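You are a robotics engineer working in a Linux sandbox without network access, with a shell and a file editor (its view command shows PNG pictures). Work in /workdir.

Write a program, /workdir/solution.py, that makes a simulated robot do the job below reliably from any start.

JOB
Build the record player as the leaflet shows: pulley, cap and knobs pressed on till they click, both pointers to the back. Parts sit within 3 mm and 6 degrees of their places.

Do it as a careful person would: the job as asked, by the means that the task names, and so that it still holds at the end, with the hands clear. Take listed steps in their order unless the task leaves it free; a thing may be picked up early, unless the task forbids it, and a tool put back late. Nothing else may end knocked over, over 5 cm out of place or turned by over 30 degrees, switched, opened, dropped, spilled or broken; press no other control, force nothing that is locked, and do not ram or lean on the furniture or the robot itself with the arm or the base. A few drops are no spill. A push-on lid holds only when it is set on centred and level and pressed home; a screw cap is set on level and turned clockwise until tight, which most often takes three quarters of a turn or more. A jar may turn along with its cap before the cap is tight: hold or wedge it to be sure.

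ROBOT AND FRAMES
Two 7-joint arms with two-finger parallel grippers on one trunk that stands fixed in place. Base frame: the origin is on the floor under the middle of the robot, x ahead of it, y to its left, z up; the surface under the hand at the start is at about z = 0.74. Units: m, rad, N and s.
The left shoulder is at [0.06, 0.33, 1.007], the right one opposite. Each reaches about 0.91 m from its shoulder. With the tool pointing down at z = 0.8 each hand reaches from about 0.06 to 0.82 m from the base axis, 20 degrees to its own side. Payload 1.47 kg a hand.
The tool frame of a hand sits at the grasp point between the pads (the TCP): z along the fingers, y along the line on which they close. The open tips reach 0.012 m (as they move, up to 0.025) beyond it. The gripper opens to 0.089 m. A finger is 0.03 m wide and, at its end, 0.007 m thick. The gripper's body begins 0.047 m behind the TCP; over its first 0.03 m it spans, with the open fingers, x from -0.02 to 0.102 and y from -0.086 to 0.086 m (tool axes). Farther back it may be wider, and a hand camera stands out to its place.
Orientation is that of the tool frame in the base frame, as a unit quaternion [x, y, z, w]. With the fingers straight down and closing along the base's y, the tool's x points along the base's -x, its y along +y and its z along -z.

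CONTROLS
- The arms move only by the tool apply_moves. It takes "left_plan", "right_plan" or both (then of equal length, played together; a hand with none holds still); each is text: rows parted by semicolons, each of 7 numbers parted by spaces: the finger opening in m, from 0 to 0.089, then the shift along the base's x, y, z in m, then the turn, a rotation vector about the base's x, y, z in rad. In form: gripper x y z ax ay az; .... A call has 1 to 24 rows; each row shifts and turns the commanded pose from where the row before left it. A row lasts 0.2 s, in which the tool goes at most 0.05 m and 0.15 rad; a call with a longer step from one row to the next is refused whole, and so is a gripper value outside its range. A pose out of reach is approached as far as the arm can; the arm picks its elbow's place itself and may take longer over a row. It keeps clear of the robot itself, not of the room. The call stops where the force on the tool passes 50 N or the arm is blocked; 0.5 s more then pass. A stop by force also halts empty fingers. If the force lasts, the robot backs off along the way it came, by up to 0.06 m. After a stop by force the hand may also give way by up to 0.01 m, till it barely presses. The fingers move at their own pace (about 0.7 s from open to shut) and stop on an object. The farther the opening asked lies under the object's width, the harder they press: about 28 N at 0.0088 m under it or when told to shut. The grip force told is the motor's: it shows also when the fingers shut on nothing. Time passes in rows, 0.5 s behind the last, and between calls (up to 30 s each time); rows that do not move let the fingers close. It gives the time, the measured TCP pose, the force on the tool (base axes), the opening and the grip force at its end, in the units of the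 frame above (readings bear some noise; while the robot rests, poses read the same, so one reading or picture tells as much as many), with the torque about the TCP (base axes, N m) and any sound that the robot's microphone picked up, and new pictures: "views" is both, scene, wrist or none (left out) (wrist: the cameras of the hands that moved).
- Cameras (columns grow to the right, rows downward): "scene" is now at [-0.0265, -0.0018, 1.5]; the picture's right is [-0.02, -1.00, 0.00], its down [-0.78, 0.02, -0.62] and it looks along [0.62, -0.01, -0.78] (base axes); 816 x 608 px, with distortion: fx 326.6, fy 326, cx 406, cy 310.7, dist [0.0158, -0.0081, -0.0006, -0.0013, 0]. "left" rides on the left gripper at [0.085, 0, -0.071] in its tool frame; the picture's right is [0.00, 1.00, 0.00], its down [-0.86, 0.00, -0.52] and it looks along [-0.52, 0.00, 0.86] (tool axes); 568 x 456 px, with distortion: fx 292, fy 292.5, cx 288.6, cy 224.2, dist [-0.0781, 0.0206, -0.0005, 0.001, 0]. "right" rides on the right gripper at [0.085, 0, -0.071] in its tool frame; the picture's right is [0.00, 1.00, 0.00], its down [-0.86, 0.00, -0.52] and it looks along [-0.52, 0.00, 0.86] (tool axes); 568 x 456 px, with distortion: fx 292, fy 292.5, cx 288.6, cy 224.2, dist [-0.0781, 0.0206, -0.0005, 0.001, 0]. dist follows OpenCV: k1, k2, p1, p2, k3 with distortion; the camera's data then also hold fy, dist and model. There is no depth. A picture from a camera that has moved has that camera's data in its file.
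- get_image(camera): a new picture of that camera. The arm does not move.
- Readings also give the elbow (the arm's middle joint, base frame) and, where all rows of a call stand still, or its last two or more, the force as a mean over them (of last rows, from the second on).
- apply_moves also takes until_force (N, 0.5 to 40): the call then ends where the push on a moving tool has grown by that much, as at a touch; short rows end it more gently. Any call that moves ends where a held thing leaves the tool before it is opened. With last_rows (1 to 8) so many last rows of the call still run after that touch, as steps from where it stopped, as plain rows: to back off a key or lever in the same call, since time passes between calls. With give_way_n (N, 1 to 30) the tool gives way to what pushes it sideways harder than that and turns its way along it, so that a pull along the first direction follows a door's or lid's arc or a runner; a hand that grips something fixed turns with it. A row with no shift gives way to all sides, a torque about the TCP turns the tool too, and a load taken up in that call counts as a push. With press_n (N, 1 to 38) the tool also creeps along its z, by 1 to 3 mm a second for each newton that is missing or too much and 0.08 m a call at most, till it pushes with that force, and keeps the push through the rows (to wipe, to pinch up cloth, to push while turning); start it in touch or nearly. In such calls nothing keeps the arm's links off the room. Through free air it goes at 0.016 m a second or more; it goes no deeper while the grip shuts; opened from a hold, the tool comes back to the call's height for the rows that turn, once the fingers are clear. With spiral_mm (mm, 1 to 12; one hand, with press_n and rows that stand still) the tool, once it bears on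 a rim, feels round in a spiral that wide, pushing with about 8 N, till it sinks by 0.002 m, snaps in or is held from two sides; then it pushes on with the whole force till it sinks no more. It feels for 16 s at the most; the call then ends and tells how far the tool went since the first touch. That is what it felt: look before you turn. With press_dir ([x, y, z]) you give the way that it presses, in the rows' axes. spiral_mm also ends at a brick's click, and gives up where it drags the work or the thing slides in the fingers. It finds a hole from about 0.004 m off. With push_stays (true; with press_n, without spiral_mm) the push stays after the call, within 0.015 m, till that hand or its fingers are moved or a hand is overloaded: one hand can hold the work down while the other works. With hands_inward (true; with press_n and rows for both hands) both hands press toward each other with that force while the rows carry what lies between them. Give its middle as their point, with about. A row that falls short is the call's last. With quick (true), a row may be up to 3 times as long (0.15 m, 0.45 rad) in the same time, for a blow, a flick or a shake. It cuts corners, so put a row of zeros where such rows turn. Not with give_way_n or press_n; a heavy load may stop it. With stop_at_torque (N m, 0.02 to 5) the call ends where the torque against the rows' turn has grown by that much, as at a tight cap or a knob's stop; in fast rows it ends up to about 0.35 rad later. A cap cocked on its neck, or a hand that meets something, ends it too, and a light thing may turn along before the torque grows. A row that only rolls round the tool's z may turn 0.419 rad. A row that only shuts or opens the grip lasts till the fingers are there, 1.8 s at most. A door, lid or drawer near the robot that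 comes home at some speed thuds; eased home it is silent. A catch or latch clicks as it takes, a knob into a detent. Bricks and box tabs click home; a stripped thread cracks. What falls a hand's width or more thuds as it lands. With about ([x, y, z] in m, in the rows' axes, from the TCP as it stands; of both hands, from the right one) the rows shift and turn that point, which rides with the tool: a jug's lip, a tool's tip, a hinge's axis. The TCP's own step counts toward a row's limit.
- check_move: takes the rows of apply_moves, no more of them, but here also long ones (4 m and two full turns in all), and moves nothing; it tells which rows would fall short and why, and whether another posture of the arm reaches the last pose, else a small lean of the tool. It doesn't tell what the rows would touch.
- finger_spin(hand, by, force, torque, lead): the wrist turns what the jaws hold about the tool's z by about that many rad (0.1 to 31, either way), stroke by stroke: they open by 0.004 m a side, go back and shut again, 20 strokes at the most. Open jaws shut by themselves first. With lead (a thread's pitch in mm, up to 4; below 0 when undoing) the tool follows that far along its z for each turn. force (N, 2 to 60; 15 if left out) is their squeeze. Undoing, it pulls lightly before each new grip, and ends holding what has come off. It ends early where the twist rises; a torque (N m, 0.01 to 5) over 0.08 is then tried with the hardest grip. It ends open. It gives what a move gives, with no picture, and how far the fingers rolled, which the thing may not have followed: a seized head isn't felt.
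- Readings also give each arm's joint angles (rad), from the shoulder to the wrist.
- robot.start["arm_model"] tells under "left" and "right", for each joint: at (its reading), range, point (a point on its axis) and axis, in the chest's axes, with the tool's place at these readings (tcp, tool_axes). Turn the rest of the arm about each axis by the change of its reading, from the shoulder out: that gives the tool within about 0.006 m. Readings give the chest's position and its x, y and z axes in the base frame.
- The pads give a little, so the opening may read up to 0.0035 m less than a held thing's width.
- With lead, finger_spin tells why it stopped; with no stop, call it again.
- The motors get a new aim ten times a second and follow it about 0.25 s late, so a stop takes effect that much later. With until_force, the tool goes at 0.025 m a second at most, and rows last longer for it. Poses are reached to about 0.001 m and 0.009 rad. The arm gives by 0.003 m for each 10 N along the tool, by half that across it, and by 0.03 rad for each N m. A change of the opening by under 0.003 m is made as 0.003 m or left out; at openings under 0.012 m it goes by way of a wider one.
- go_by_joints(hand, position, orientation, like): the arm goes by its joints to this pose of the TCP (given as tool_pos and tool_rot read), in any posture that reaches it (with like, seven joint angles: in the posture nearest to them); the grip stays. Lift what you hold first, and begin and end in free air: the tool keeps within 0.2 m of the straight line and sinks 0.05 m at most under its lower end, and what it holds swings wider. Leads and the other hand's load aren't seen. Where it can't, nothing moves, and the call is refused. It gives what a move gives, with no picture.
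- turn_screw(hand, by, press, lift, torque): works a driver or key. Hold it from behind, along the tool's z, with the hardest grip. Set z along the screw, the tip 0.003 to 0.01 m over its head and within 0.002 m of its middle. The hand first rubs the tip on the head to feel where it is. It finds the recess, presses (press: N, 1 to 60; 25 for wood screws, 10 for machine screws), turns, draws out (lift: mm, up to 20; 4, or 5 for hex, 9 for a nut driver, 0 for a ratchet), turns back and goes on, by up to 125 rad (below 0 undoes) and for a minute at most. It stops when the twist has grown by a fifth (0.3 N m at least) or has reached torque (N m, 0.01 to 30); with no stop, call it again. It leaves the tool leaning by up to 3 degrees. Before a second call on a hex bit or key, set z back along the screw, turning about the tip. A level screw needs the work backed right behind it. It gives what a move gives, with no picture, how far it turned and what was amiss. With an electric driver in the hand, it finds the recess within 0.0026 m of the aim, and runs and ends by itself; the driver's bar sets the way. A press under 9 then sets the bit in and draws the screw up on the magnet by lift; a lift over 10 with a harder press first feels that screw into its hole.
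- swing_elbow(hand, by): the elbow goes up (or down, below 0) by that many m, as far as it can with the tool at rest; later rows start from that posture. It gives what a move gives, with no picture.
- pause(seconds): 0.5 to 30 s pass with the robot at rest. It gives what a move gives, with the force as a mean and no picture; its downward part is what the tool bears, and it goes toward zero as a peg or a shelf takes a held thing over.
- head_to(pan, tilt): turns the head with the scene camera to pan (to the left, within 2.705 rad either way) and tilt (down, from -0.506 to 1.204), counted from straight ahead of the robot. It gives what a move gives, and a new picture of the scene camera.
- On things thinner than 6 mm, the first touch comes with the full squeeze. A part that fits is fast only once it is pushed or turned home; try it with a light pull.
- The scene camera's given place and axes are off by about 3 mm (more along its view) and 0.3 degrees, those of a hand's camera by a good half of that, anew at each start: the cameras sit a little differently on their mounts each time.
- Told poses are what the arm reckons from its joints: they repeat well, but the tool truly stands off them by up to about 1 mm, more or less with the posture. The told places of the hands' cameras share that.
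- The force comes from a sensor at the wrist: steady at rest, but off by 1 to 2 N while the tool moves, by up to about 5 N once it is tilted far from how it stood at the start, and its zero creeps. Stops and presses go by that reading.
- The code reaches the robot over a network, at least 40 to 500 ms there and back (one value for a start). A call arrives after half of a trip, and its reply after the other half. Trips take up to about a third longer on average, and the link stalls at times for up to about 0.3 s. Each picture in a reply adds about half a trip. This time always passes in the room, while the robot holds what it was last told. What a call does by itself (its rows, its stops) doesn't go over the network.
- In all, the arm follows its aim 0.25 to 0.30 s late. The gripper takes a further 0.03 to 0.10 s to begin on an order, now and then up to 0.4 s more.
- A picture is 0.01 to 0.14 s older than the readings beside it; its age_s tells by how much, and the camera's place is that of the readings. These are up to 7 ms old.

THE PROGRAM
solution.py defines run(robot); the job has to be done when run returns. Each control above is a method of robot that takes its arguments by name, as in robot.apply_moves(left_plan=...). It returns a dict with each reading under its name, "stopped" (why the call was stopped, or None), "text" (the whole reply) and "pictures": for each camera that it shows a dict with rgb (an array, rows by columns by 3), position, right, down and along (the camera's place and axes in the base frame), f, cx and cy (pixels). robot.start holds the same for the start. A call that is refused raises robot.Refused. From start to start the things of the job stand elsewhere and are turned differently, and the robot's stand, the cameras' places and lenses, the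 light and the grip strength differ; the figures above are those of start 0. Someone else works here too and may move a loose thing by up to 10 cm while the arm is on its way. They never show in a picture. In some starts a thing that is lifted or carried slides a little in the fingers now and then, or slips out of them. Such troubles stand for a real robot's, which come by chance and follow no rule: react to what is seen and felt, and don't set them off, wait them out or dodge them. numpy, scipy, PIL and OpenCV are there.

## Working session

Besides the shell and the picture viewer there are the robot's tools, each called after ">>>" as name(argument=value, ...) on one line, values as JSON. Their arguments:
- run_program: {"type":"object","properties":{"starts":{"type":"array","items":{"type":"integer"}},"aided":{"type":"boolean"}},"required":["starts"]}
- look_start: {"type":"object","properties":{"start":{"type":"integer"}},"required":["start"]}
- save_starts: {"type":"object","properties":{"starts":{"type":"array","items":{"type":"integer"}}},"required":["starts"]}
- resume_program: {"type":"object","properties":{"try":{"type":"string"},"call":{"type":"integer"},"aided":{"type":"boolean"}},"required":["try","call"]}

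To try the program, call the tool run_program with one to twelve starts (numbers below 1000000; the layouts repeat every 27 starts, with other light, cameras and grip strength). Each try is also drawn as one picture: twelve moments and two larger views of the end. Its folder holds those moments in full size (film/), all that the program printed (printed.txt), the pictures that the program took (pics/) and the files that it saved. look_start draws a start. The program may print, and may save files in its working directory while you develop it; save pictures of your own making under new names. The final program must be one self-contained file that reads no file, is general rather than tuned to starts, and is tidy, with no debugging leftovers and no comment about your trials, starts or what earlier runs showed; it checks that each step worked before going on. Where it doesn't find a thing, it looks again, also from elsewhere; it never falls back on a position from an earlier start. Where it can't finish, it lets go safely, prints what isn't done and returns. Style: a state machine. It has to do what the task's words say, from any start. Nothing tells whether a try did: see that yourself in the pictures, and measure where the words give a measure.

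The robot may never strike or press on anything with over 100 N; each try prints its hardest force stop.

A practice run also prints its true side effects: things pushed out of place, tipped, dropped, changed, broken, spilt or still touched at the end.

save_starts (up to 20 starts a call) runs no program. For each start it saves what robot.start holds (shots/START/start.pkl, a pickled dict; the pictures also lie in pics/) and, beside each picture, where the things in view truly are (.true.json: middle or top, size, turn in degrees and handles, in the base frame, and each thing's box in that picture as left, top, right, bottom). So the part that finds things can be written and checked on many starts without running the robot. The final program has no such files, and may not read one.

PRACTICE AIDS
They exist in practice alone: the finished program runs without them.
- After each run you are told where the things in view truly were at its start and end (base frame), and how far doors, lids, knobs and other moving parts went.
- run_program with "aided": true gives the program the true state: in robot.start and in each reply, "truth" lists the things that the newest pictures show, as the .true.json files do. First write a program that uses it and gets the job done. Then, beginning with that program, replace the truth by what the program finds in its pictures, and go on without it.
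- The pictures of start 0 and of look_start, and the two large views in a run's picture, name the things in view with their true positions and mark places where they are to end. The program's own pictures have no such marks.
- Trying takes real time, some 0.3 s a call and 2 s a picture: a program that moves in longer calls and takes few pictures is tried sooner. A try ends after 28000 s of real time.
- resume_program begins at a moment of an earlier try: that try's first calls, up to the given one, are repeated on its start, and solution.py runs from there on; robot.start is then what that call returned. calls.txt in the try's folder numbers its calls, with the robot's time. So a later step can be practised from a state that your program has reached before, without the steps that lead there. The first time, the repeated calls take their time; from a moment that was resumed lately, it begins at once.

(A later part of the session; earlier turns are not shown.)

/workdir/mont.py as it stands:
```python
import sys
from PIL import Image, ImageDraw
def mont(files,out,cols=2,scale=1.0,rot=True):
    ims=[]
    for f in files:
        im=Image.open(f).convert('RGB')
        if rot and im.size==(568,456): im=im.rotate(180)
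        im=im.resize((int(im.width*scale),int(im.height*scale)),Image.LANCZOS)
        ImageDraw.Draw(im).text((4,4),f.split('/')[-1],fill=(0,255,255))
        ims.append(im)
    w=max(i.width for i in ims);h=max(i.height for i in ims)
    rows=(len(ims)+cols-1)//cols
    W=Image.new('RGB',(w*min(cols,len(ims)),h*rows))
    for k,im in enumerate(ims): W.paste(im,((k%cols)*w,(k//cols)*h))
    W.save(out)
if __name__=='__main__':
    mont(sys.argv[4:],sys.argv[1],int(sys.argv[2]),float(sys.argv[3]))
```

```bash
cd /workdir && cat src/g_find.py src/m_bench.py
```

```text
# ----------------------------------------------------------- finding parts

class Part:
    """A part and where it is; merit tells how well the pictures bear that out."""

    def __init__(self, kind, pose, merit=0.0, share=0.0):
        self.kind, self.pose, self.merit, self.share = kind, pose, merit, share
        self.middle = pose(kind.middle)

    @property
    def inside(self):
        return self.pose(self.kind.middle + 0.75 * (self.kind.core.skin(2.5 * MM) - self.kind.middle))

    @property
    def pinch(self):
        """A handle for taking a small part whichever way round it lies."""
        points, middle = (self.pose(self.kind.skin) - self.middle) / MM, self.kind.middle / MM
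        down = self.pose.R[2] * points[:, 2].min()
        return Handle(2 * length(points[:, :2]).max(), middle + down, middle - down, pitch=30, least=7)

    def runs_into(self, shape, pose):
        depths = -shape.distance((pose.inv @ self.pose)(np.vstack([self.kind.middle, self.kind.skin])))
        return depths.max() > 2 * MM or depths[0] > -0.7 * min(self.kind.radius, self.kind.middle[2])

    def overlaps(self, other):
        return length(self.middle - other.middle) < 0.26 and (
            self.runs_into(other.kind.shape, other.pose) or other.runs_into(self.kind.shape, self.pose))

    def covers(self, other):
        """Whether this part lies on or over another."""
        below = self.pose(self.kind.skin) - np.arange(3, 30, 3)[:, None, None] * MM * Z
        return other.distance(below.reshape(-1, 3)).min() < -0.7 * MM

    def distance(self, points):
        return self.kind.shape.distance(self.pose.inv(points))

    def on_pin(self, seat, above, tilt=8 * DEG):
        """Whether the part is on the pin of a seat, at most so far above that seat and so far from upright."""
        off = self.pose.p - seat.p
        return length(off[:2]) < (3.5 + 4 * self.pose.tilt) * MM and -5 * MM < off[2] < above and self.pose.tilt < tilt

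    @property
    def pinned(self):
        """Whether the part is on one of its pins, though perhaps cocked."""
        return any(self.on_pin(seat, kind.depth + 3 * MM, 45 * DEG) for kind, _, seat in STEPS if kind is self.kind)

    def turn_up(self, top):
        """Where both ends are the same, take the one that faces this way for the top."""
        if self.kind.reversible and self.pose.axis @ top < 0:
            self.pose = self.pose @ Pose(rot(np.pi * X), 2 * self.kind.middle)

    def aim(self, views):
        """Turn a knob about its axis until its x runs along the dark line on its top, if the views show that."""
        turns = np.arange(360) * DEG
        lines = yawed(turns)[:, None, :, 0] * np.arange(3, 9.1, 0.5)[:, None] * MM + self.kind.height * Z
        darkness = np.zeros(len(turns))
        for view in views if self.kind is KNOB else ():
            facing = unit(view.camera.p - self.middle) @ self.pose.axis
            points = fit(KNOB.shape, self.pose, [view], (1, 1), (0.5 * MM, 0.1 * DEG))[0](lines)
            if facing > 0.3 and view.shows(points.reshape(-1, 3)).mean() > 0.9:
                shade = -np.log(sample(view.rgb.mean(2), view.project(points)) + 10).mean(1)
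                darkness += facing * (shade - np.median(shade))
        if darkness.max() > 0.1:
            weights = np.maximum(darkness - darkness.max() / 2, 0) * (np.cos(turns - turns[darkness.argmax()]) > 0.9)
            self.pose = self.pose @ Pose(yawed(np.angle(weights @ np.exp(1j * turns))))


@lru_cache(maxsize=None)
def stances(kind):
    """The ways in which a part may lie on level ground, with its middle over the origin."""
    if kind is ARM:
        yaw, roll = combinations(np.arange(0, 360, 10) * DEG, np.array([0, 45, -45, 90, -90, 180]) * DEG)
        turns = yawed(yaw) @ rot(np.outer(roll, X))
    else:
        yaw, tilt = combinations(np.arange(0, 360, 15) * DEG, kind.tilts)
        turns = np.vstack([[np.eye(3)], (yawed(yaw) @ rot(np.outer(tilt, Y)))[(tilt < np.pi) | (yaw == 0)]])
    poses = Pose(turns, -turns @ kind.middle)
    return poses.raised(-poses(kind.core.skin(2 * MM))[..., 2].min(1))


def off_board(point):
    """The way in which a thing at this point topples off the board's edge."""
    inside = BASES.halves[1] - 20 * MM
    way = point - BASES.origins[1]
    return unit((way - np.clip(way, -inside, inside)) * (1, 1, 0))


def spots(views, area, size, ground, lifts):
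    """Places at these lifts over an area's ground where the views show something compact."""
    lines = [np.arange(low, high, 3 * MM) for low, high in area] + [lifts]
    points = lattice(*lines)
    points[:, 2] += ground.height(points)
    total, weights = np.zeros(len(points)), np.full(len(points), 0.2)
    for view in views:
        pixels = view.project(points)
        weight = view.shows(points, pixels) * (0.32 / length(points - view.camera.p)) ** 4
        total, weights = total + weight * sample(view.roundness(size), pixels), weights + weight
    strength = (total / weights).reshape([len(line) for line in lines])
    return points[((strength == maximum_filter(strength, 7)) & (strength > 0.4)).ravel()]


def best_views(views, point, count=3):
    """The nearest views that show a point and the space round it."""
    around = np.maximum(point, (-1, -1, BOARD + 5 * MM)) + square(8 * MM, 8 * MM)
    showing = [view for view in views if view.shows(around).mean() > 0.6]
    return sorted(showing, key=lambda view: length(view.camera.p - point))[:count]


def guesses(shape, poses, views, reach, count):
    """Those of the poses, shifted by up to reach, that have the most edges under them, with their shares."""
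    step = max(0.005 * length(views[0].camera.p - poses.p[0]), reach / 16)
    shifts, votes, shown = square(reach, step), 0, 0
    for view in views:
        directions = (4 * unit(poses.inv(view.camera.p))).round()
        sketches = np.array([shape.sketch(tuple(direction)) for direction in directions])
        more_votes, more_shown = view.vote(poses(sketches[:, 0]), Pose(poses.R)(sketches[:, 1]), shifts)
        votes, shown = votes + more_votes, shown + more_shown
    shares = votes.max(1) / np.maximum(shown, 48 * len(views))
    poses, best = poses.moved(shifts[votes.argmax(1)]), []
    for _ in range(count):
        k = shares.argmax()
        best.append((shares[k], poses[k]))
        shares[(((poses.R - poses.R[k]) ** 2).sum((1, 2)) < 0.2) & (length(poses.p - poses.p[k]) < 8 * MM)] = 0
    return best


def misfit(part, ground):
    """How far a part floats above ground and fittings or is sunk into the ground, within 2 mm of where it is."""
    points = part.pose(part.kind.skin) + square(2 * MM, 2 * MM)[:, None]
    gaps = ground.gap(points)
    worst = max(min(gaps.min(), FIXED.gap(points).min()), -gaps.max())
    return 0 if part.pinned else max(worst - part.kind.hollow, 0)


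def appraise(kind, pose, views, blurs, doubt):
    """Fit a part to the views. Its merit is the length of its edges, in mm, that is matched beyond chance."""
    pose, share, count = fit(kind.shape, pose, views, blurs, doubt)
    chance = CHANCE / 2 if kind is PULLEY else CHANCE
    return Part(kind, pose, (share - chance) * count * kind.shape.step / max(len(views), 1.5), share)


def recognise(part, view, least):
    """The part as a near view shows it, or None if that matches less than least of what was matched before."""
    if view.shows(part.pose(part.kind.skin)).mean() < 0.5:
        return part
    shifted = guesses(part.kind.shape, Pose.join([part.pose]), [view], 5 * MM, 1)[0][1]
    same, moved = (appraise(part.kind, pose, [view], (2, 1.5, 1), (0.7 * MM, 0.7 * MM, 0.2 * MM, DEG, DEG, DEG))
                   for pose in (part.pose, shifted))
    if moved.share > max(same.share + 0.15, 0.7 * part.share):
        return moved
    return same if same.share > least * part.share else None


def contrast(part, views):
    """How much a part's face differs in brightness from the ground round it, in the view where it differs most."""
    ring = part.middle + yawed(np.arange(24) * 15 * DEG)[:, :, 0] * (part.kind.radius + 9 * MM)
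    ring[:, 2], best = GROUND.height(ring), 0.0
    for view in views:
        face, ground = (np.log(view.colours(points).mean(1) + 10) for points in (part.inside, ring))
        if len(face) and len(ground):
            best = max(best, np.abs(face - np.median(ground)).mean())
    return best


def refine(kind, pose, views):
    """The best fit from a guess."""
    if kind is ARM:
        pose = fit(kind.core, pose, views, (2, 1.5, 1), (2 * MM, 10 * DEG))[0]
        turns = Pose(rot(lattice([0], np.arange(-9, 10, 1.5), np.arange(-8, 9)) * DEG))
        pose = guesses(kind.shape, pose @ turns, views, MM, 1)[0][1]
    return appraise(kind, pose, views, (2, 1.5, 1, 1), np.r_[3 * MM, 3 * MM, MM, np.full(3, 10 * DEG)])


def settle(kind, pose, views, ground):
    """The best fit from a guess: at rest on level ground if the views allow that, else leaning."""
    free, ground = refine(kind, pose, views), GROUND if kind is PLATTER else ground
    free.merit *= np.clip(1.4 - misfit(free, ground) / (4 * MM), 0, 1)
    if kind is ARM:
        return free
    surroundings = free.middle + square(kind.radius + 4 * MM, 2 * MM)
    levels = ground.levels(surroundings)
    free.merit *= 0.9 if len(levels) > 1 or np.ptp(FIXED.height(surroundings)) else 0.6
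    tilt = np.round(free.pose.tilt / (90 * DEG)) * 90 * DEG
    if abs(tilt - free.pose.tilt) > 20 * DEG:
        return free
    turn = yawed(heading(free.pose.axis)) @ rot(tilt * Y)
    lifts = levels + (kind.radius if np.isclose(tilt, 90 * DEG) else kind.middle[2]) - free.middle[2]
    pose = Pose(turn, free.middle - turn @ kind.middle).raised(min(lifts, key=abs))
    resting = appraise(kind, pose, views, (2, 1.5, 1, 1), (3 * MM, 3 * MM, 1e-6, 1e-6, 1e-6, 10 * DEG))
    resting.merit *= misfit(resting, ground) < 3 * MM
    return max(free, resting, key=lambda part: part.merit)


def brassy(part, views):
    """Whether a part looks like brass, against the grey of the board."""
    tints = np.concatenate([view.yellowness(part.inside) - view.hand.tint for view in views])
    return len(tints) > 10 and np.median(tints) > 0.36


def examine(kind, guessed, views, ground):
    """The fits from those guesses that have enough edges under them and the right colour."""
    parts = [settle(kind, pose, views, ground) for share, pose in guessed
             if share > CHANCE + 0.08 and brassy(Part(kind, pose), views) == (kind is PULLEY)]
    for part in parts:
        part.merit *= min(contrast(part, views) / 0.25, 1) ** 2
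    return parts


def candidates(kinds, views, area, ground, tries):
    """Every likely fit of these kinds of part in an area, from so many tries at each spot."""
    found = []
    for size in (6 * MM, 12 * MM):
        for spot in spots(views, area, size, ground, [1.5 * size]):
            near = best_views(views, spot)
            for kind in kinds:
                if not near or (kind.radius > 15 * MM) != (size > 10 * MM):
                    continue
                levels = (GROUND if kind is PLATTER else ground).levels(spot + square(0.02, 0.01))
                poses = Pose.join([stances(kind).moved((spot[0], spot[1], level)) for level in levels])
                guessed = guesses(kind.core, poses, near, min(kind.radius + 8 * MM, 20 * MM), tries)
                found += examine(kind, guessed, near, ground)
    return found


def toppled(kind, views, area, ground):
    """Fits of a part in an area that may lean at any angle, high up on other things.

    Of the two large parts a compact piece is sought first, and the whole is then swung round that.
    """
    piece, slant, swings = kind.shape, 90 if kind.reversible else 180, np.eye(3)[None]
    if kind is PLATTER:
        piece, slant, swings = BOSS, 60, rot(square(15 * DEG, DEG))
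    elif kind is ARM:
        spin, flip = combinations(np.arange(0, 360, 6) * DEG, (0, np.pi))
        piece, slant, swings = HUB, 90, yawed(spin) @ rot(np.outer(flip, X))
    # Tilts up to that slant, spread evenly along a spiral over the sphere.
    tilts = np.arccos(np.arange(1, np.cos(slant * DEG), -0.01))
    turns = yawed(2.4 * np.arange(len(tilts))) @ rot(np.outer(tilts, Y))
    middle, size = Pose(p=piece.origins[0]), 12 * MM if kind.radius > 15 * MM else 6 * MM
    poses = Pose.join([Pose(turns, lift * Z) @ middle.inv for lift in np.arange(-3, 4) * 0.4 * size])
    found = []
    for spot in spots(views, area, size, GROUND, np.arange(size, 0.07 + kind.height, 5 * MM)):
        near = best_views(views, spot)
        for share, pose in guesses(piece, poses.moved(spot), near, kind.height / 2 + 8 * MM, 4) if near else ():
            if share > CHANCE + 0.08:
                swung = fit(piece, pose, near)[0] @ middle @ Pose(swings) @ middle.inv
                found += examine(kind, guesses(kind.core, swung, near, MM, 1), near, ground)
    return found


def possible(part, placed):
    """Whether a part is on one of its pins, or else over the table and clear of what is built."""
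    if part.pinned or part.kind.hollow:
        return not any(other.kind is part.kind and part.overlaps(other) for other in placed)
    return part.middle[0] > TABLE_EDGE and not (any(part.overlaps(other) for other in placed) or any(
        part.runs_into(shape, Pose()) for shape in (FITTINGS, BOARD_STAND)))


def choose(fits, placed=()):
    """The best of the possible fits that keep clear of each other."""
    chosen = []
    for part in sorted(fits, key=lambda part: -part.merit):
        if part.merit > 0.2 * part.kind.sure and not any(map(part.overlaps, chosen)) and possible(part, placed):
            chosen.append(part)
    return chosen


# --------------------------------------------- what is known about the parts

class Bench(Cell):
    """The cell with its parts: every likely fit of a loose one, and those that are on their seats."""

    EVERYWHERE = np.array([(TABLE_EDGE, 0.2), (-0.58, 0.58)])
    STATIONS = [(0.06, 0.25), (0.04, 0.41), (-0.15, 0.41), (-0.13, 0.24), (-0.19, 0.08)]

    def __init__(self, robot):
        super().__init__(robot)
        self.fits, self.loose, self.placed, self.ground = [], [], {}, GROUND
        self.fallen = set()

    def around(self, part):
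        """The relief of everything but one part."""
        others = [other for other in self.loose if other is not part] + list(self.placed.values())
        return FIXED.plus([(other.kind.shape, other.pose) for other in others])

    def neighbours(self, part):
        """The loose parts near one, the nearest first."""
        gaps = {other: other.distance(part.pose(part.kind.skin)).min() for other in self.loose if other is not part}
        return sorted((other for other in gaps if gaps[other] < 0.035), key=gaps.get)

    def revise(self, gone=(), found=()):
        """Forget some fits and take in others."""
        fits, placed = [part for part in self.fits if part not in gone] + list(found), list(self.placed.values())
        self.fits = [part for kind in KINDS for part in choose([part for part in fits if part.kind is kind], placed)]
        self.loose = choose([part for part in self.fits if part.merit > 0.6 * part.kind.sure])
        flat = [part for part in placed + self.loose if part.kind is PLATTER or (part.kind is WHEEL and part in placed)]
        self.ground = GROUND.plus([(part.kind.shape, part.pose) for part in flat])
        self.relief = self.around(None)

    def forget(self, part):
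        self.revise(gone=[other for other in self.fits if other.overlaps(part)])

    def search(self, views, area, tries):
        """Replace what was known of an area by what the views show; gives the new fits."""
        kinds = {kind for kind, name, _ in STEPS if name not in self.placed}
        seen = [part for part in self.fits if (np.diff(area - part.middle[:2, None] > 0).all()
                                               and best_views(views, part.middle))]
        found = candidates(kinds, views, area, self.ground, tries)
        found += [settle(part.kind, part.pose, best_views(views, part.middle), self.ground)
                  for part in seen if part in self.loose]
        for kind in (kinds & self.fallen) - {part.kind for part in found if part.merit > 1.5 * part.kind.sure}:
            found += toppled(kind, views, area, self.ground)
        sure = [part for part in found if part.merit > part.kind.sure]
        stale = [part for part in self.fits if any(new.kind is part.kind and new.overlaps(part) for new in sure)]
        self.revise(seen + stale, found)
        return found

    def near(self, place, reach):
        return np.clip(place[:2, None] + (-reach, reach), *self.EVERYWHERE.T[:, :, None])

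    def survey(self, turn):
        """Look over the whole table; on later turns from other places, and over the deck too."""
        views = []
        for hand in sorted(self.hands, key=lambda hand: hand is not self.working):
            stations = np.array(self.STATIONS + [(0.0, 0.06), (-0.05, 0.52)] * (turn > 0))
            stations += 0.03 * min(turn, 1) * yawed(2.1 * turn)[:2, 0]
            own = [self.look_at(hand, (x, hand.sign * y, self.ground.height(np.array([x, y]))),
                                0.26 - 0.02 * min(turn, 3), (20, -10)[turn % 2] * DEG) for x, y in stations]
            views += [view for view in own if view]
            tints = [view.yellowness(square(0.38, 0.02) * (0.3, 1, 0) + BOARD * Z) for view in own if view]
            hand.tint = np.median(np.concatenate(tints)) if tints else hand.tint
        self.search(views, self.EVERYWHERE, 3 + 2 * min(turn, 1))

    def views_of(self, target, distance, pitch, count=2, earlier=()):
        """Pictures of a point from different sides, by the hand that gets them most easily."""
        def effort(hand):
            costs = self.viewpoints(hand, target, distance, pitch)[1]
            return np.r_[costs, np.full(12, 50)][:12].mean() - (hand is self.working)

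        views = []
        for hand in sorted(self.hands, key=effort):
            for _ in range(count - len(views)):
                view = self.look_at(hand, target, distance, pitch, views + list(earlier))
                views += [view] if view else []
        if not views:
            raise Trouble("neither hand gets a view of the place")
        return views

    def close_views(self, part, pitch, earlier=()):
        size = np.ptp(part.kind.skin[:, 0])
        return self.views_of(part.pose(part.kind.centre), 0.2 if size > 0.1 else 0.14, pitch, earlier=earlier)

    def look_round(self, place):
        """Search the surroundings of a place from which a part has gone."""
        below = np.r_[place[:2], self.ground.height(place)]
        self.search(self.views_of(below, 0.27, 0.0, 3), self.near(place, 0.16), 4)
```

```bash
cd /workdir && ls runs/033_start209/pics | grep png | sort -n | sed -n 44,70p | tr '\n' ' '; ls runs/033_start209/film
```

```text
230_left.png 236_left.png 249_left.png 253_left.png 258_right.png 261_right.png 267_right.png 285_right.png 288_right.png 291_right.png 296_right.png 299_right.png 302_right.png 305_right.png 308_right.png 313_right.png 316_right.png 319_right.png 322_right.png 325_right.png 328_right.png 332_right.png 335_right.png 340_left.png 343_left.png 346_left.png 349_left.png 00_0s.png
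01_17s.png
02_58s.png
03_81s.png
04_140s.png
05_177s.png
06_252s.png
07_313s.png
08_446s.png
09_576s.png
10_769s.png
11_839s.png
```

```bash
cd /workdir && ls runs/033_start209/pics | grep png | sort -n | tr '\n' ' '; grep -n get_image runs/033_start209/calls.txt | wc -l; grep get_image runs/033_start209/calls.txt | awk '{print $1}' | tr '\n' ' '
```

```text
000_left.png 000_right.png 000_scene.png 007_scene.png 010_left.png 014_left.png 018_left.png 023_left.png 027_left.png 033_right.png 037_right.png 041_right.png 046_right.png 049_right.png 053_right.png 056_right.png 060_right.png 063_right.png 067_right.png 073_left.png 076_left.png 079_left.png 083_left.png 086_left.png 093_right.png 096_right.png 102_right.png 118_right.png 121_right.png 129_left.png 144_left.png 147_left.png 157_left.png 160_left.png 166_left.png 180_left.png 183_left.png 187_left.png 190_left.png 198_right.png 212_right.png 215_right.png 227_left.png 230_left.png 236_left.png 249_left.png 253_left.png 258_right.png 261_right.png 267_right.png 285_right.png 288_right.png 291_right.png 296_right.png 299_right.png 302_right.png 305_right.png 308_right.png 313_right.png 316_right.png 319_right.png 322_right.png 325_right.png 328_right.png 332_right.png 335_right.png 340_left.png 343_left.png 346_left.png 349_left.png 352_left.png 356_left.png 359_left.png 363_left.png 366_left.png 369_left.png 372_left.png 375_left.png 378_left.png 381_left.png 386_right.png 389_right.png 393_right.png 396_right.png 399_right.png 402_right.png 405_right.png 409_right.png 412_right.png 415_right.png 418_right.png 421_right.png 424_right.png 427_right.png 432_left.png 435_left.png 438_left.png 442_left.png 445_left.png 448_left.png 451_left.png 455_left.png 458_left.png 461_left.png 464_left.png 467_left.png 470_left.png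 473_left.png 478_right.png 481_right.png 484_right.png 491_right.png 494_right.png 497_right.png 500_right.png 504_right.png 507_right.png 510_right.png 513_right.png 516_right.png 519_right.png 525_right.png 530_left.png 533_left.png 536_left.png 539_left.png 543_left.png 546_left.png 549_left.png 553_left.png 556_left.png 559_left.png 562_left.png 565_left.png 568_left.png 571_left.png 576_right.png 579_right.png 582_right.png 585_right.png 588_right.png 591_right.png 594_right.png 139
8 11 14 18 21 26 29 32 36 39 42 45 48 51 54 59 62 65 68 71 76 79 84 97 100 107 120 123 132 135 140 153 156 159 162 169 182 185 196 199 204 217 220 225 228 233 250 253 256 260 263 266 269 272 276 279 282 285 288 291 294 297 302 305 308 311 314 317 320 323 326 329 332 335 338 341 346 349 352 355 358 361 364 367 370 373 376 379 382 385 390 393 396 399 402 405 408 411 414 417 420 423 426 429 434 437 440 446 449 452 455 458 461 464 467 470 473 479 484 487 490 493 496 499 502 505 508 511 514 517 520 523 528 531 534 537 540 543 546 
```

```bash
cd /workdir && P=runs/033_start209/pics; python mont.py v/m209.png 3 0.9 $P/258_right.png $P/261_right.png $P/267_right.png $P/285_right.png $P/288_right.png $P/291_right.png $P/296_right.png $P/299_right.png $P/302_right.png
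```

```text
(no output)
```

View /workdir/v/m209.png

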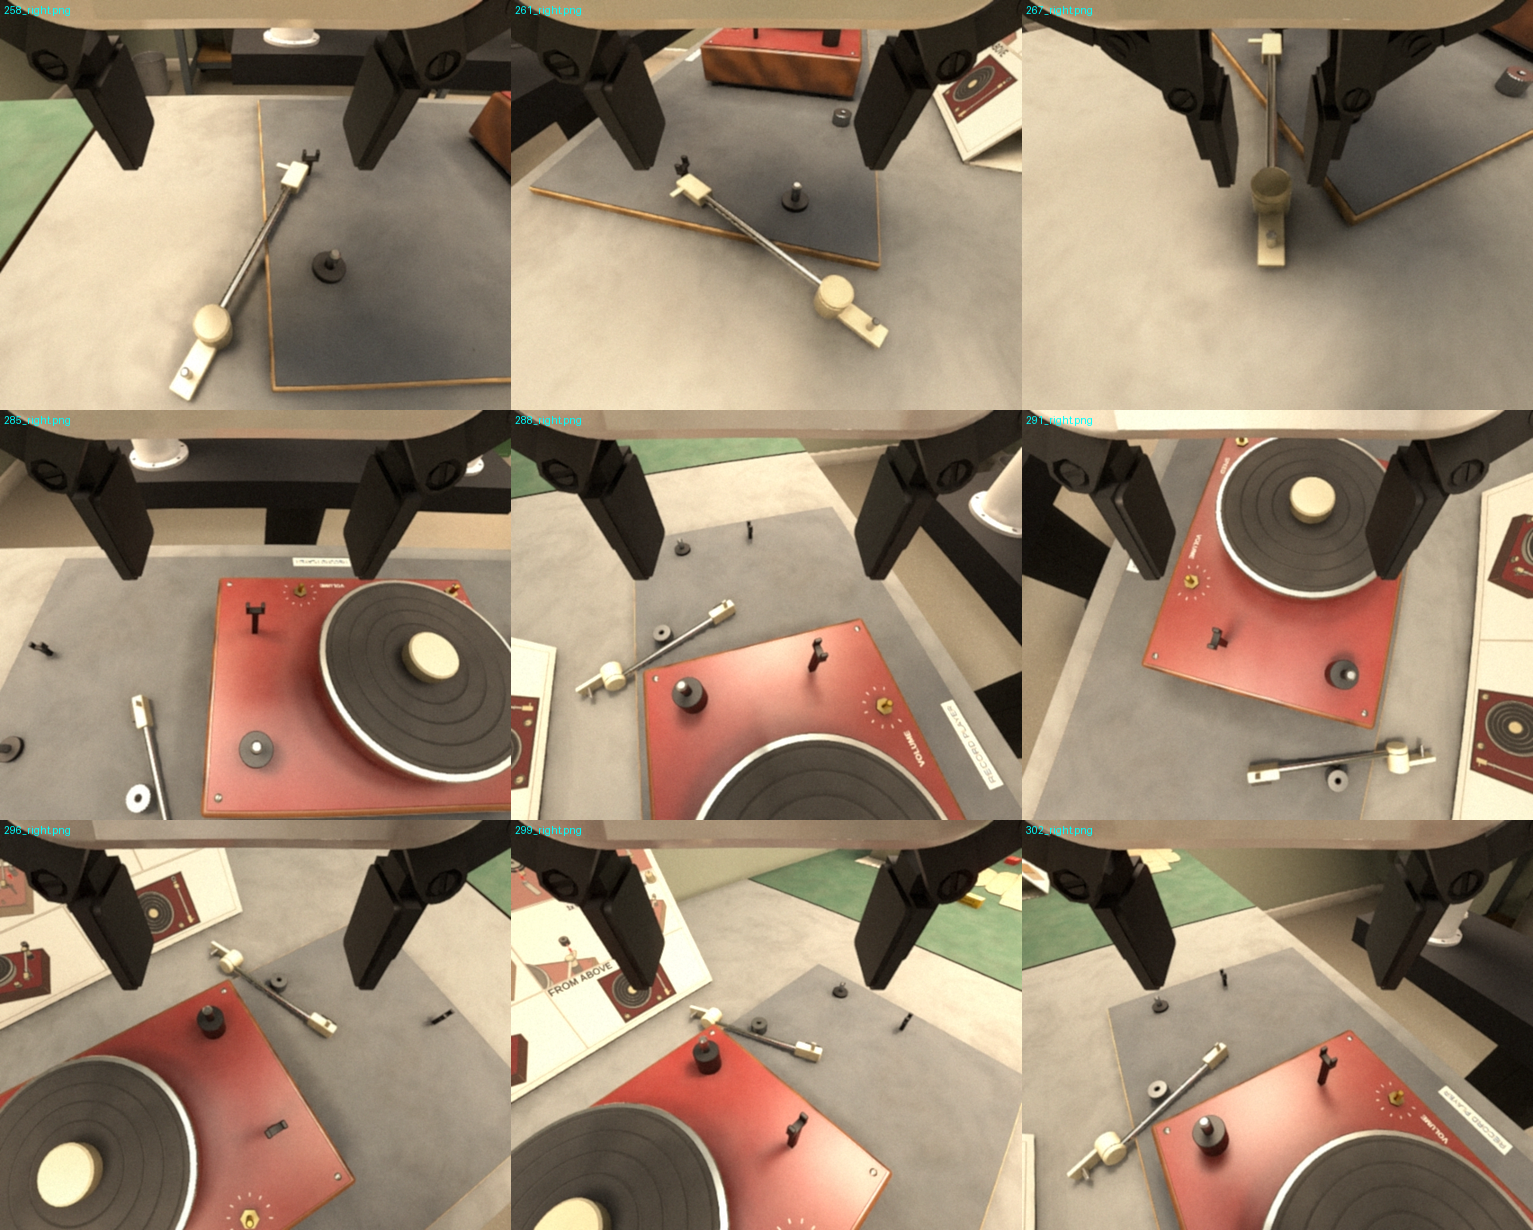

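```bash
cd /workdir && cp solution.py final_033.py && rm -rf src_033 && cp -r src src_033 && sed -i 's/^DROP=1/DROP=0/' dev_log.py && cat src/*.py dev_log.py > solution.py && cat src/h_plan.py
```

```text
# --------------------------------------------------------- planning a move

SPARE, HOVER = 10 * MM, 35 * MM


def upward(poses):
    """The steepest way along which the open pads can come and go."""
    closing = poses.R[..., 1]
    return unit(Z - closing[..., 2:] * closing)


def lack(value, enough):
    return np.clip(1 - value / enough, 0, 1)


def lowest(poses, points):
    return (poses.R[..., 2, :] @ points.T).min(-1) + poses.p[..., 2]


def too_near(poses, points, relief, within, gap):
    parts = np.array_split(np.arange(len(poses)), len(poses) * len(points) // 500000 + 1)
    return np.concatenate([relief.gap(poses[part](points), within) < gap for part in parts])


def crowding(poses, opening, width, around, everything):
    """What it costs that the pads come near the things around, or the rest of the hand near anything."""
    pads, body = gripper(opening, width)
    cost = np.where(everything.gap(poses(-0.247 * Z[None]), 40) < 0.105, np.inf, 0)
    for shape, step, relief, wide, tight in ((pads, 6 * MM, around, (5, 2.4 * MM), (2, 1.2 * MM)),
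                                             (body, 10 * MM, everything, (10, 8 * MM), (3, 3 * MM))):
        free = np.flatnonzero(np.isfinite(cost))
        cost[free[too_near(poses[free], shape.skin(1.0), relief, *tight)]] = np.inf
        free = np.flatnonzero(np.isfinite(cost))
        near = free[too_near(poses[free], shape.skin(1.8 * step), relief, *wide)]
        cost[near] += np.where(too_near(poses[near], shape.skin(step), relief, *tight), np.inf, 1.5)
    return cost


def awkwardness(hand, poses):
    """What poses cost for the arm, for being far from upright, and for being like ones that went wrong."""
    _, pitch, roll = tool_angles(poses.R)
    cost = hand.strain(poses) + np.abs(pitch) / (20 * DEG) + np.abs(roll) / (10 * DEG)
    for pose in hand.shunned:
        cost += 6 * np.exp(-(length(poses.p - pose.p) / 0.04) ** 2 - ((poses.R - pose.R) ** 2).sum((-1, -2)) / 0.5)
    return cost


def holds(part, handle):
    """Tool poses in which the pads hold a part by a handle; their costs; a number for each orientation."""
    axis, middle, tip = part.pose.R @ handle.axis, part.pose(handle.middle), tip_reach(handle.width)
    if handle.closing is None:
        sides = np.arange(0, 360, 10 if abs(axis[2]) > 0.5 else 5) * DEG
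        closings = rot(np.outer(sides, axis)) @ unit(np.cross(Z, axis) + 1e-9 * X)
    else:
        closings = np.outer((1, -1), part.pose.R @ handle.closing)
    closings = closings[np.abs(closings[:, 2]) < 0.7]
    which, pitch = combinations(np.arange(len(closings)), np.arange(-45, 71, 5) * DEG)
    x, y, z = closings[which].T
    turns = tool_turn(np.arctan2(x, -y), pitch, -np.arcsin(z)) if len(which) else np.zeros((0, 3, 3))
    floor = part.pose @ Pose(p=handle.floor * Z) if handle.floor else Pose(p=lowest(part.pose, part.kind.skin) * Z)
    turns = turns[np.abs(tool_angles(floor.inv.R @ turns)[1]) < handle.pitch + DEG]
    group, aside, height = combinations(np.arange(len(turns)), np.arange(-16, 17, 2) * MM,
                                        np.array([1.6, 2.6, 4, 6, 9, 13]) * MM)
    poses = Pose(turns[group], middle - tip * turns[group, :, 2])
    up = upward(poses)
    pads = gripper(handle.width + SPARE, handle.width)[0].skin(1.0)
    lift = (height - lowest(floor.inv @ poses, pads)) / (up @ floor.axis)
    poses = poses.moved(lift[:, None] * up + aside[:, None] * np.cross(poses.R[..., 1], up))
    line = poses.inv(middle + np.outer(np.linspace(-0.92, 0.92, 12) * handle.half, axis))
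    inside = np.minimum(PAD_HALF - MM - np.abs(line[..., 0]), tip - 0.5 * MM - line[..., 2])
    contact, depth = 2 * handle.half * np.clip(inside / (1.5 * MM), 0, 1).mean(1), inside.max(1)
    cost = (handle.cost + np.abs(line[..., 0].mean(1)) / (15 * MM)
            + 4 * lack(contact, min(1.6 * handle.half, 14 * MM)) + 12 * lack(contact, 5.5 * MM)
            + 2 * lack(depth, 5.5 * MM) + 12 * lack(depth, 2.8 * MM))
    good = (contact > 3.5 * MM) & (depth > 1.8 * MM)
    return poses[good], cost[good], group[good]


class Move:
    """How a hand is to take a part and where it is to put it: on its seat, or elsewhere for a better hold."""

    def __init__(self, hand, part, handle, take, put, seats, cost):
        self.hand, self.part, self.handle, self.take, self.put = hand, part, handle, take, put
        self.seats, self.cost = seats, cost

    @property
    def held(self):
        """Whether the fingers stand as they should with the part between them."""
        return self.handle.least - 4.2 * MM < self.hand.width < self.handle.width + 2.2 * MM

    @property
    def grasp(self):
        """The part's pose in the tool's frame."""
        return self.take.inv @ self.part.pose

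    @property
    def load(self):
        return self.grasp(self.part.kind.shape.skin(0.02))

    def correct(self, part):
        """Follow a small change in the part's place."""
        self.take, self.part = part.pose @ self.grasp.inv, part


class Planner:
    """Finds the cheapest move that brings a part onto its seat, or into a place from which that is easier."""

    def __init__(self, hands, part, seat, ground, around):
        self.hands, self.part, self.seat, self.ground, self.around = hands, part, seat, ground, around
        self.everything = around.plus([(part.kind.shape, part.pose)])
        self.holds = [self.free_holds(handle) for handle in part.kind.handles]
        self.keeper = min(hands, key=lambda hand: self.effort(hand, seat.p))

    def free_holds(self, handle):
        """A handle with those of its holds for which there is room where the part lies."""
        poses, cost, group = holds(self.part, handle)
        cost += crowding(poses, handle.width + SPARE, handle.width, self.around, self.everything)
        good = np.isfinite(cost)
        return handle, poses[good], cost[good], group[good]

    @staticmethod
    def effort(hand, places):
        """How hard it is for a hand to work at these places at all."""
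        outward = heading(places - hand.shoulder)
        costs = [hand.strain(Pose(tool_turn(outward, pitch), places)) + pitch / (20 * DEG)
                 for pitch in np.arange(0, 50, 10) * DEG]
        return np.min(costs, 0) + length(places - hand.shoulder) / 0.3

    def leaning(self, lean):
        """The part's orientation when it is tipped back until it leans by so much."""
        pose = self.part.pose
        return rot((lean - pose.tilt) * unit(np.cross(Z, pose.axis) + 1e-9 * X)) @ pose.R

    def seats(self):
        upright = Pose(self.leaning(0))
        yaws = np.array([-upright.yaw]) if self.part.kind.aimed else np.arange(0, 360, 10) * DEG
        return Pose(yawed(yaws) @ upright.R, self.seat.p), np.zeros(len(yaws))

    def stages(self, lean, ceiling):
        """Poses of the part on free and level ground, leaning by so much, and their costs."""
        kind = self.part.kind
        x, y = combinations(np.array([-155, -88, -40, 10, 60, 105]) * MM,
                            np.array([0, 60, 118, 200, 260, 320, -60, -118, -200, -260, -320]) * MM)
        places = np.c_[x, y, self.ground.height(np.c_[x, y])]
        spot, yaw = combinations(np.arange(len(places)), np.arange(0, 360, 20) * DEG)
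        turns = yawed(yaw) @ self.leaning(lean)
        poses = Pose(turns, places[spot] - turns @ kind.middle)
        poses = poses.raised(places[spot, 2] - lowest(poses, kind.skin))
        feet = poses(kind.shape.skin(8 * MM))
        level = places[spot, 2, None]
        free = ((self.around.height(feet, 15) < level + MM) & (self.ground.height(feet) > level - MM)).all(1)
        cost = self.effort(self.keeper, places)[spot] + 2 * (self.around.height(feet, 40) > level + 5 * MM).any(1)
        if lean > 45 * DEG or kind.aimed:
            cost += np.abs(heading(poses.axis) if lean > 45 * DEG else poses.yaw) / (45 * DEG)
        good = free & np.isfinite(cost) & (places[spot, 2] < ceiling)
        return poses[good], cost[good]

    def best(self, may_seat=True, may_stage=True):
        """The cheapest move, or None. A part that may not go on yet is kept off the deck.

        One that offers no proper hold is pinched and set down in the open, as it lies.
        """
        ceiling, tilt = np.inf if may_seat else BOARD + 5 * MM, self.part.pose.tilt
        goals = [(0.0, 0, True)] * may_seat
        for rest, price in ((0, 7), (90 * DEG, 40), (180 * DEG, 70)) * may_stage:
            goals += [(rest + lean, price + lean / (8 * DEG), False) for lean in np.array([0, 8, 16, 24, 28]) * DEG
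                      if rest + lean < tilt + 7 * DEG]
        best = None
        for lean, price, seats in goals:
            if best and best.cost < price + 2:
                continue
            targets, costs = self.seats() if seats else self.stages(lean, ceiling)
            for hand in self.hands:
                for hold in self.holds[:1] if seats else self.holds:
                    best = self.search(hand, hold, lean, targets, costs + price, seats, best)
        if may_stage and not best and self.part.pinch.width < OPEN - SPARE:
            hold, (targets, costs) = self.free_holds(self.part.pinch), self.stages(tilt, ceiling)
            for hand in self.hands:
                best = self.search(hand, hold, tilt, targets, costs, False, best)
        return best

    def search(self, hand, hold, lean, targets, target_costs, seats, best):
        """The cheapest move of a hand to one of the targets, if that beats the best so far."""
        handle, takes, costs, groups = hold
        if not len(takes) or not len(targets):
            return best
        grasps, tipped = self.part.pose.inv @ takes, Pose(self.leaning(lean))
        opening = handle.width + SPARE
        spare = (lowest(tipped @ grasps, gripper(opening, handle.width)[0].skin(1.0))
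                 - lowest(tipped, self.part.kind.skin) - handle.floor)
        costs = costs + awkwardness(hand, takes) + np.where(spare < 1.3 * MM, np.inf, spare < 2.4 * MM)
        order = np.argsort(costs)[:np.isfinite(costs).sum()]
        order = order[np.sort(np.unique(groups[order], return_index=True)[1])][:150000 // len(targets)]
        if not len(order):
            return best
        hold, target = combinations(order, np.arange(len(targets)))
        puts = targets[target] @ grasps[hold]
        costs = costs[hold] + target_costs[target] + awkwardness(hand, puts)
        order = np.argsort(costs)
        for batch in np.array_split(order, len(order) // 300 + 1):
            bar = best.cost if best else np.inf
            batch = batch[costs[batch] < bar]
            if not len(batch):
                break
            total = costs[batch] + crowding(puts[batch], opening, handle.width, self.around, self.around)
            for k in np.argsort(total)[:min((total < bar).sum(), 20)]:
                ends = Pose.join([takes[hold[batch[k]]], puts[batch[k]]])
                ways = Pose.join([ends.moved(share * HOVER * upward(ends)) for share in (0.3, 0.6, 1)])
                if np.isfinite(crowding(ways, opening, handle.width, self.around, self.around)).all():
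                    best = Move(hand, self.part, handle, ends[0], ends[1], seats, total[k])
                    break
        return best


def touching(hands, point, relief):
    """The best hand and its pose for touching a point from above with shut fingers, or None."""
    azimuth, pitch, roll, aside = combinations(np.arange(0, 360, 10) * DEG, np.arange(-20, 41, 5) * DEG,
                                               np.arange(-20, 21, 10) * DEG, np.array([-13, -7, 0, 7, 13]) * MM)
    turns = tool_turn(azimuth, pitch, roll)
    tips = np.c_[aside, 5 * MM * np.sign(roll), np.full(len(aside), tip_reach(0.0))]
    lowest_edge = (pitch == 0) | (aside * np.sign(pitch) < -10 * MM)
    poses = Pose(turns, point - (turns @ tips[..., None])[..., 0])[lowest_edge]
    costs = length(tips[lowest_edge, :2]) / (6 * MM) + crowding(poses, 0.0, 0.0, relief, relief)
    costs = costs + [awkwardness(hand, poses) for hand in hands]
    side, best = np.unravel_index(costs.argmin(), costs.shape)
    return (hands[side], poses[best]) if np.isfinite(costs.min()) else None
```

>>> run_program(starts=[209,204,200], aided=true)

```text
start 209: the program ran to its end; ended at 820 s after 560 calls; force stops 0; side effects: none; picture: runs/034_start209/film.png
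truly, at the start (base frame, m): idler wheel middle [0.372, -0.249, 0.753], turned -90.0 degrees; platter middle [0.62, 0.346, 0.77], turned 104.0 degrees; pickup arm middle [0.627, -0.427, 0.754], turned -116.0 degrees; counterweight middle [0.674, -0.222, 0.758], turned 81.0 degrees; motor pulley middle [0.428, -0.285, 0.757], turned -71.0 degrees; idler cap middle [0.42, 0.056, 0.756], turned 10.0 degrees; pointer knob middle [0.527, 0.215, 0.76], turned -149.0 degrees; pointer knob middle [0.575, 0.205, 0.76], turned 57.0 degrees; record player plinth middle [0.577, -0.025, 0.804], turned -90.0 degrees; grey job board middle [0.547, -0.025, 0.759], turned -90.0 degrees
truly, at the end (base frame, m): platter middle [0.582, 0.01, 0.838], turned 64.0 degrees; pickup arm middle [0.583, -0.129, 0.847], turned -90.0 degrees; counterweight middle [0.672, -0.125, 0.852], turned 141.0 degrees; pointer knob middle [0.491, -0.077, 0.823], turned -89.0 degrees; pointer knob middle [0.491, 0.091, 0.823], turned -91.0 degrees
pickup arm: it does not sit as it should
The record player is built.

start 204: the program ran to its end; ended at 769 s after 540 calls; force stops 0; side effects: none; picture: runs/034_start204/film.png
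truly, at the start (base frame, m): idler wheel middle [0.499, -0.355, 0.744], turned 150.0 degrees; platter middle [0.629, 0.448, 0.77], turned -78.0 degrees; pickup arm middle [0.628, -0.332, 0.757], turned 36.0 degrees; counterweight middle [0.382, -0.072, 0.758], turned 74.0 degrees; motor pulley middle [0.428, -0.216, 0.757], turned 149.0 degrees; idler cap middle [0.614, -0.214, 0.756], turned 110.0 degrees; pointer knob middle [0.394, 0.114, 0.76], turned 179.0 degrees; pointer knob middle [0.403, 0.373, 0.76], turned 19.0 degrees; record player plinth middle [0.577, 0.075, 0.804], turned -90.0 degrees; grey job board middle [0.547, 0.075, 0.759], turned -90.0 degrees
truly, at the end (base frame, m): platter middle [0.582, 0.11, 0.838], turned -118.0 degrees; pickup arm middle [0.583, -0.029, 0.847], turned -90.0 degrees; counterweight middle [0.672, -0.025, 0.852], turned 154.0 degrees; pointer knob middle [0.491, 0.191, 0.823], turned -91.0 degrees; pointer knob middle [0.491, 0.023, 0.823], turned -90.0 degrees; valve carton middle [0.612, -0.858, 0.752], turned -10.0 degrees
pulley: carrying failed: stopped in row 7 (left hand): the held thing left the tool; the commanded pose is now the measured one
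cap: the arm's posture does not suit the move
cap: the arm's posture does not suit the move
pickup arm: carrying failed: stopped in row 6 (right hand): the held thing left the tool; the commanded pose is now the measured one
The record player is built.

start 200: the program ran to its end; ended at 668 s after 461 calls; force stops 0; side effects: none; picture: runs/034_start200/film.png
truly, at the start (base frame, m): idler wheel middle [0.679, -0.325, 0.744], turned 5.0 degrees; platter middle [0.781, 0.434, 0.77], turned 143.0 degrees; pickup arm middle [0.751, -0.221, 0.757], turned 0.0 degrees; counterweight middle [0.585, -0.103, 0.758], turned -173.0 degrees; motor pulley middle [0.505, -0.054, 0.746], turned -106.0 degrees; idler cap middle [0.536, 0.195, 0.756], turned -143.0 degrees; pointer knob middle [0.513, 0.425, 0.749], turned -48.0 degrees; pointer knob middle [0.601, 0.454, 0.76], turned 140.0 degrees
truly, at the end (base frame, m): platter middle [0.732, 0.16, 0.838], turned 121.0 degrees; pickup arm middle [0.733, 0.021, 0.847], turned -91.0 degrees; counterweight middle [0.822, 0.024, 0.852], turned -173.0 degrees; pointer knob middle [0.641, 0.241, 0.823], turned -90.0 degrees; pointer knob middle [0.641, 0.073, 0.823], turned -89.0 degrees
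platter: it does not go onto its pin
pickup arm: carrying failed: stopped in row 4 (right hand): the held thing left the tool; the commanded pose is now the measured one
The record player is built.
```

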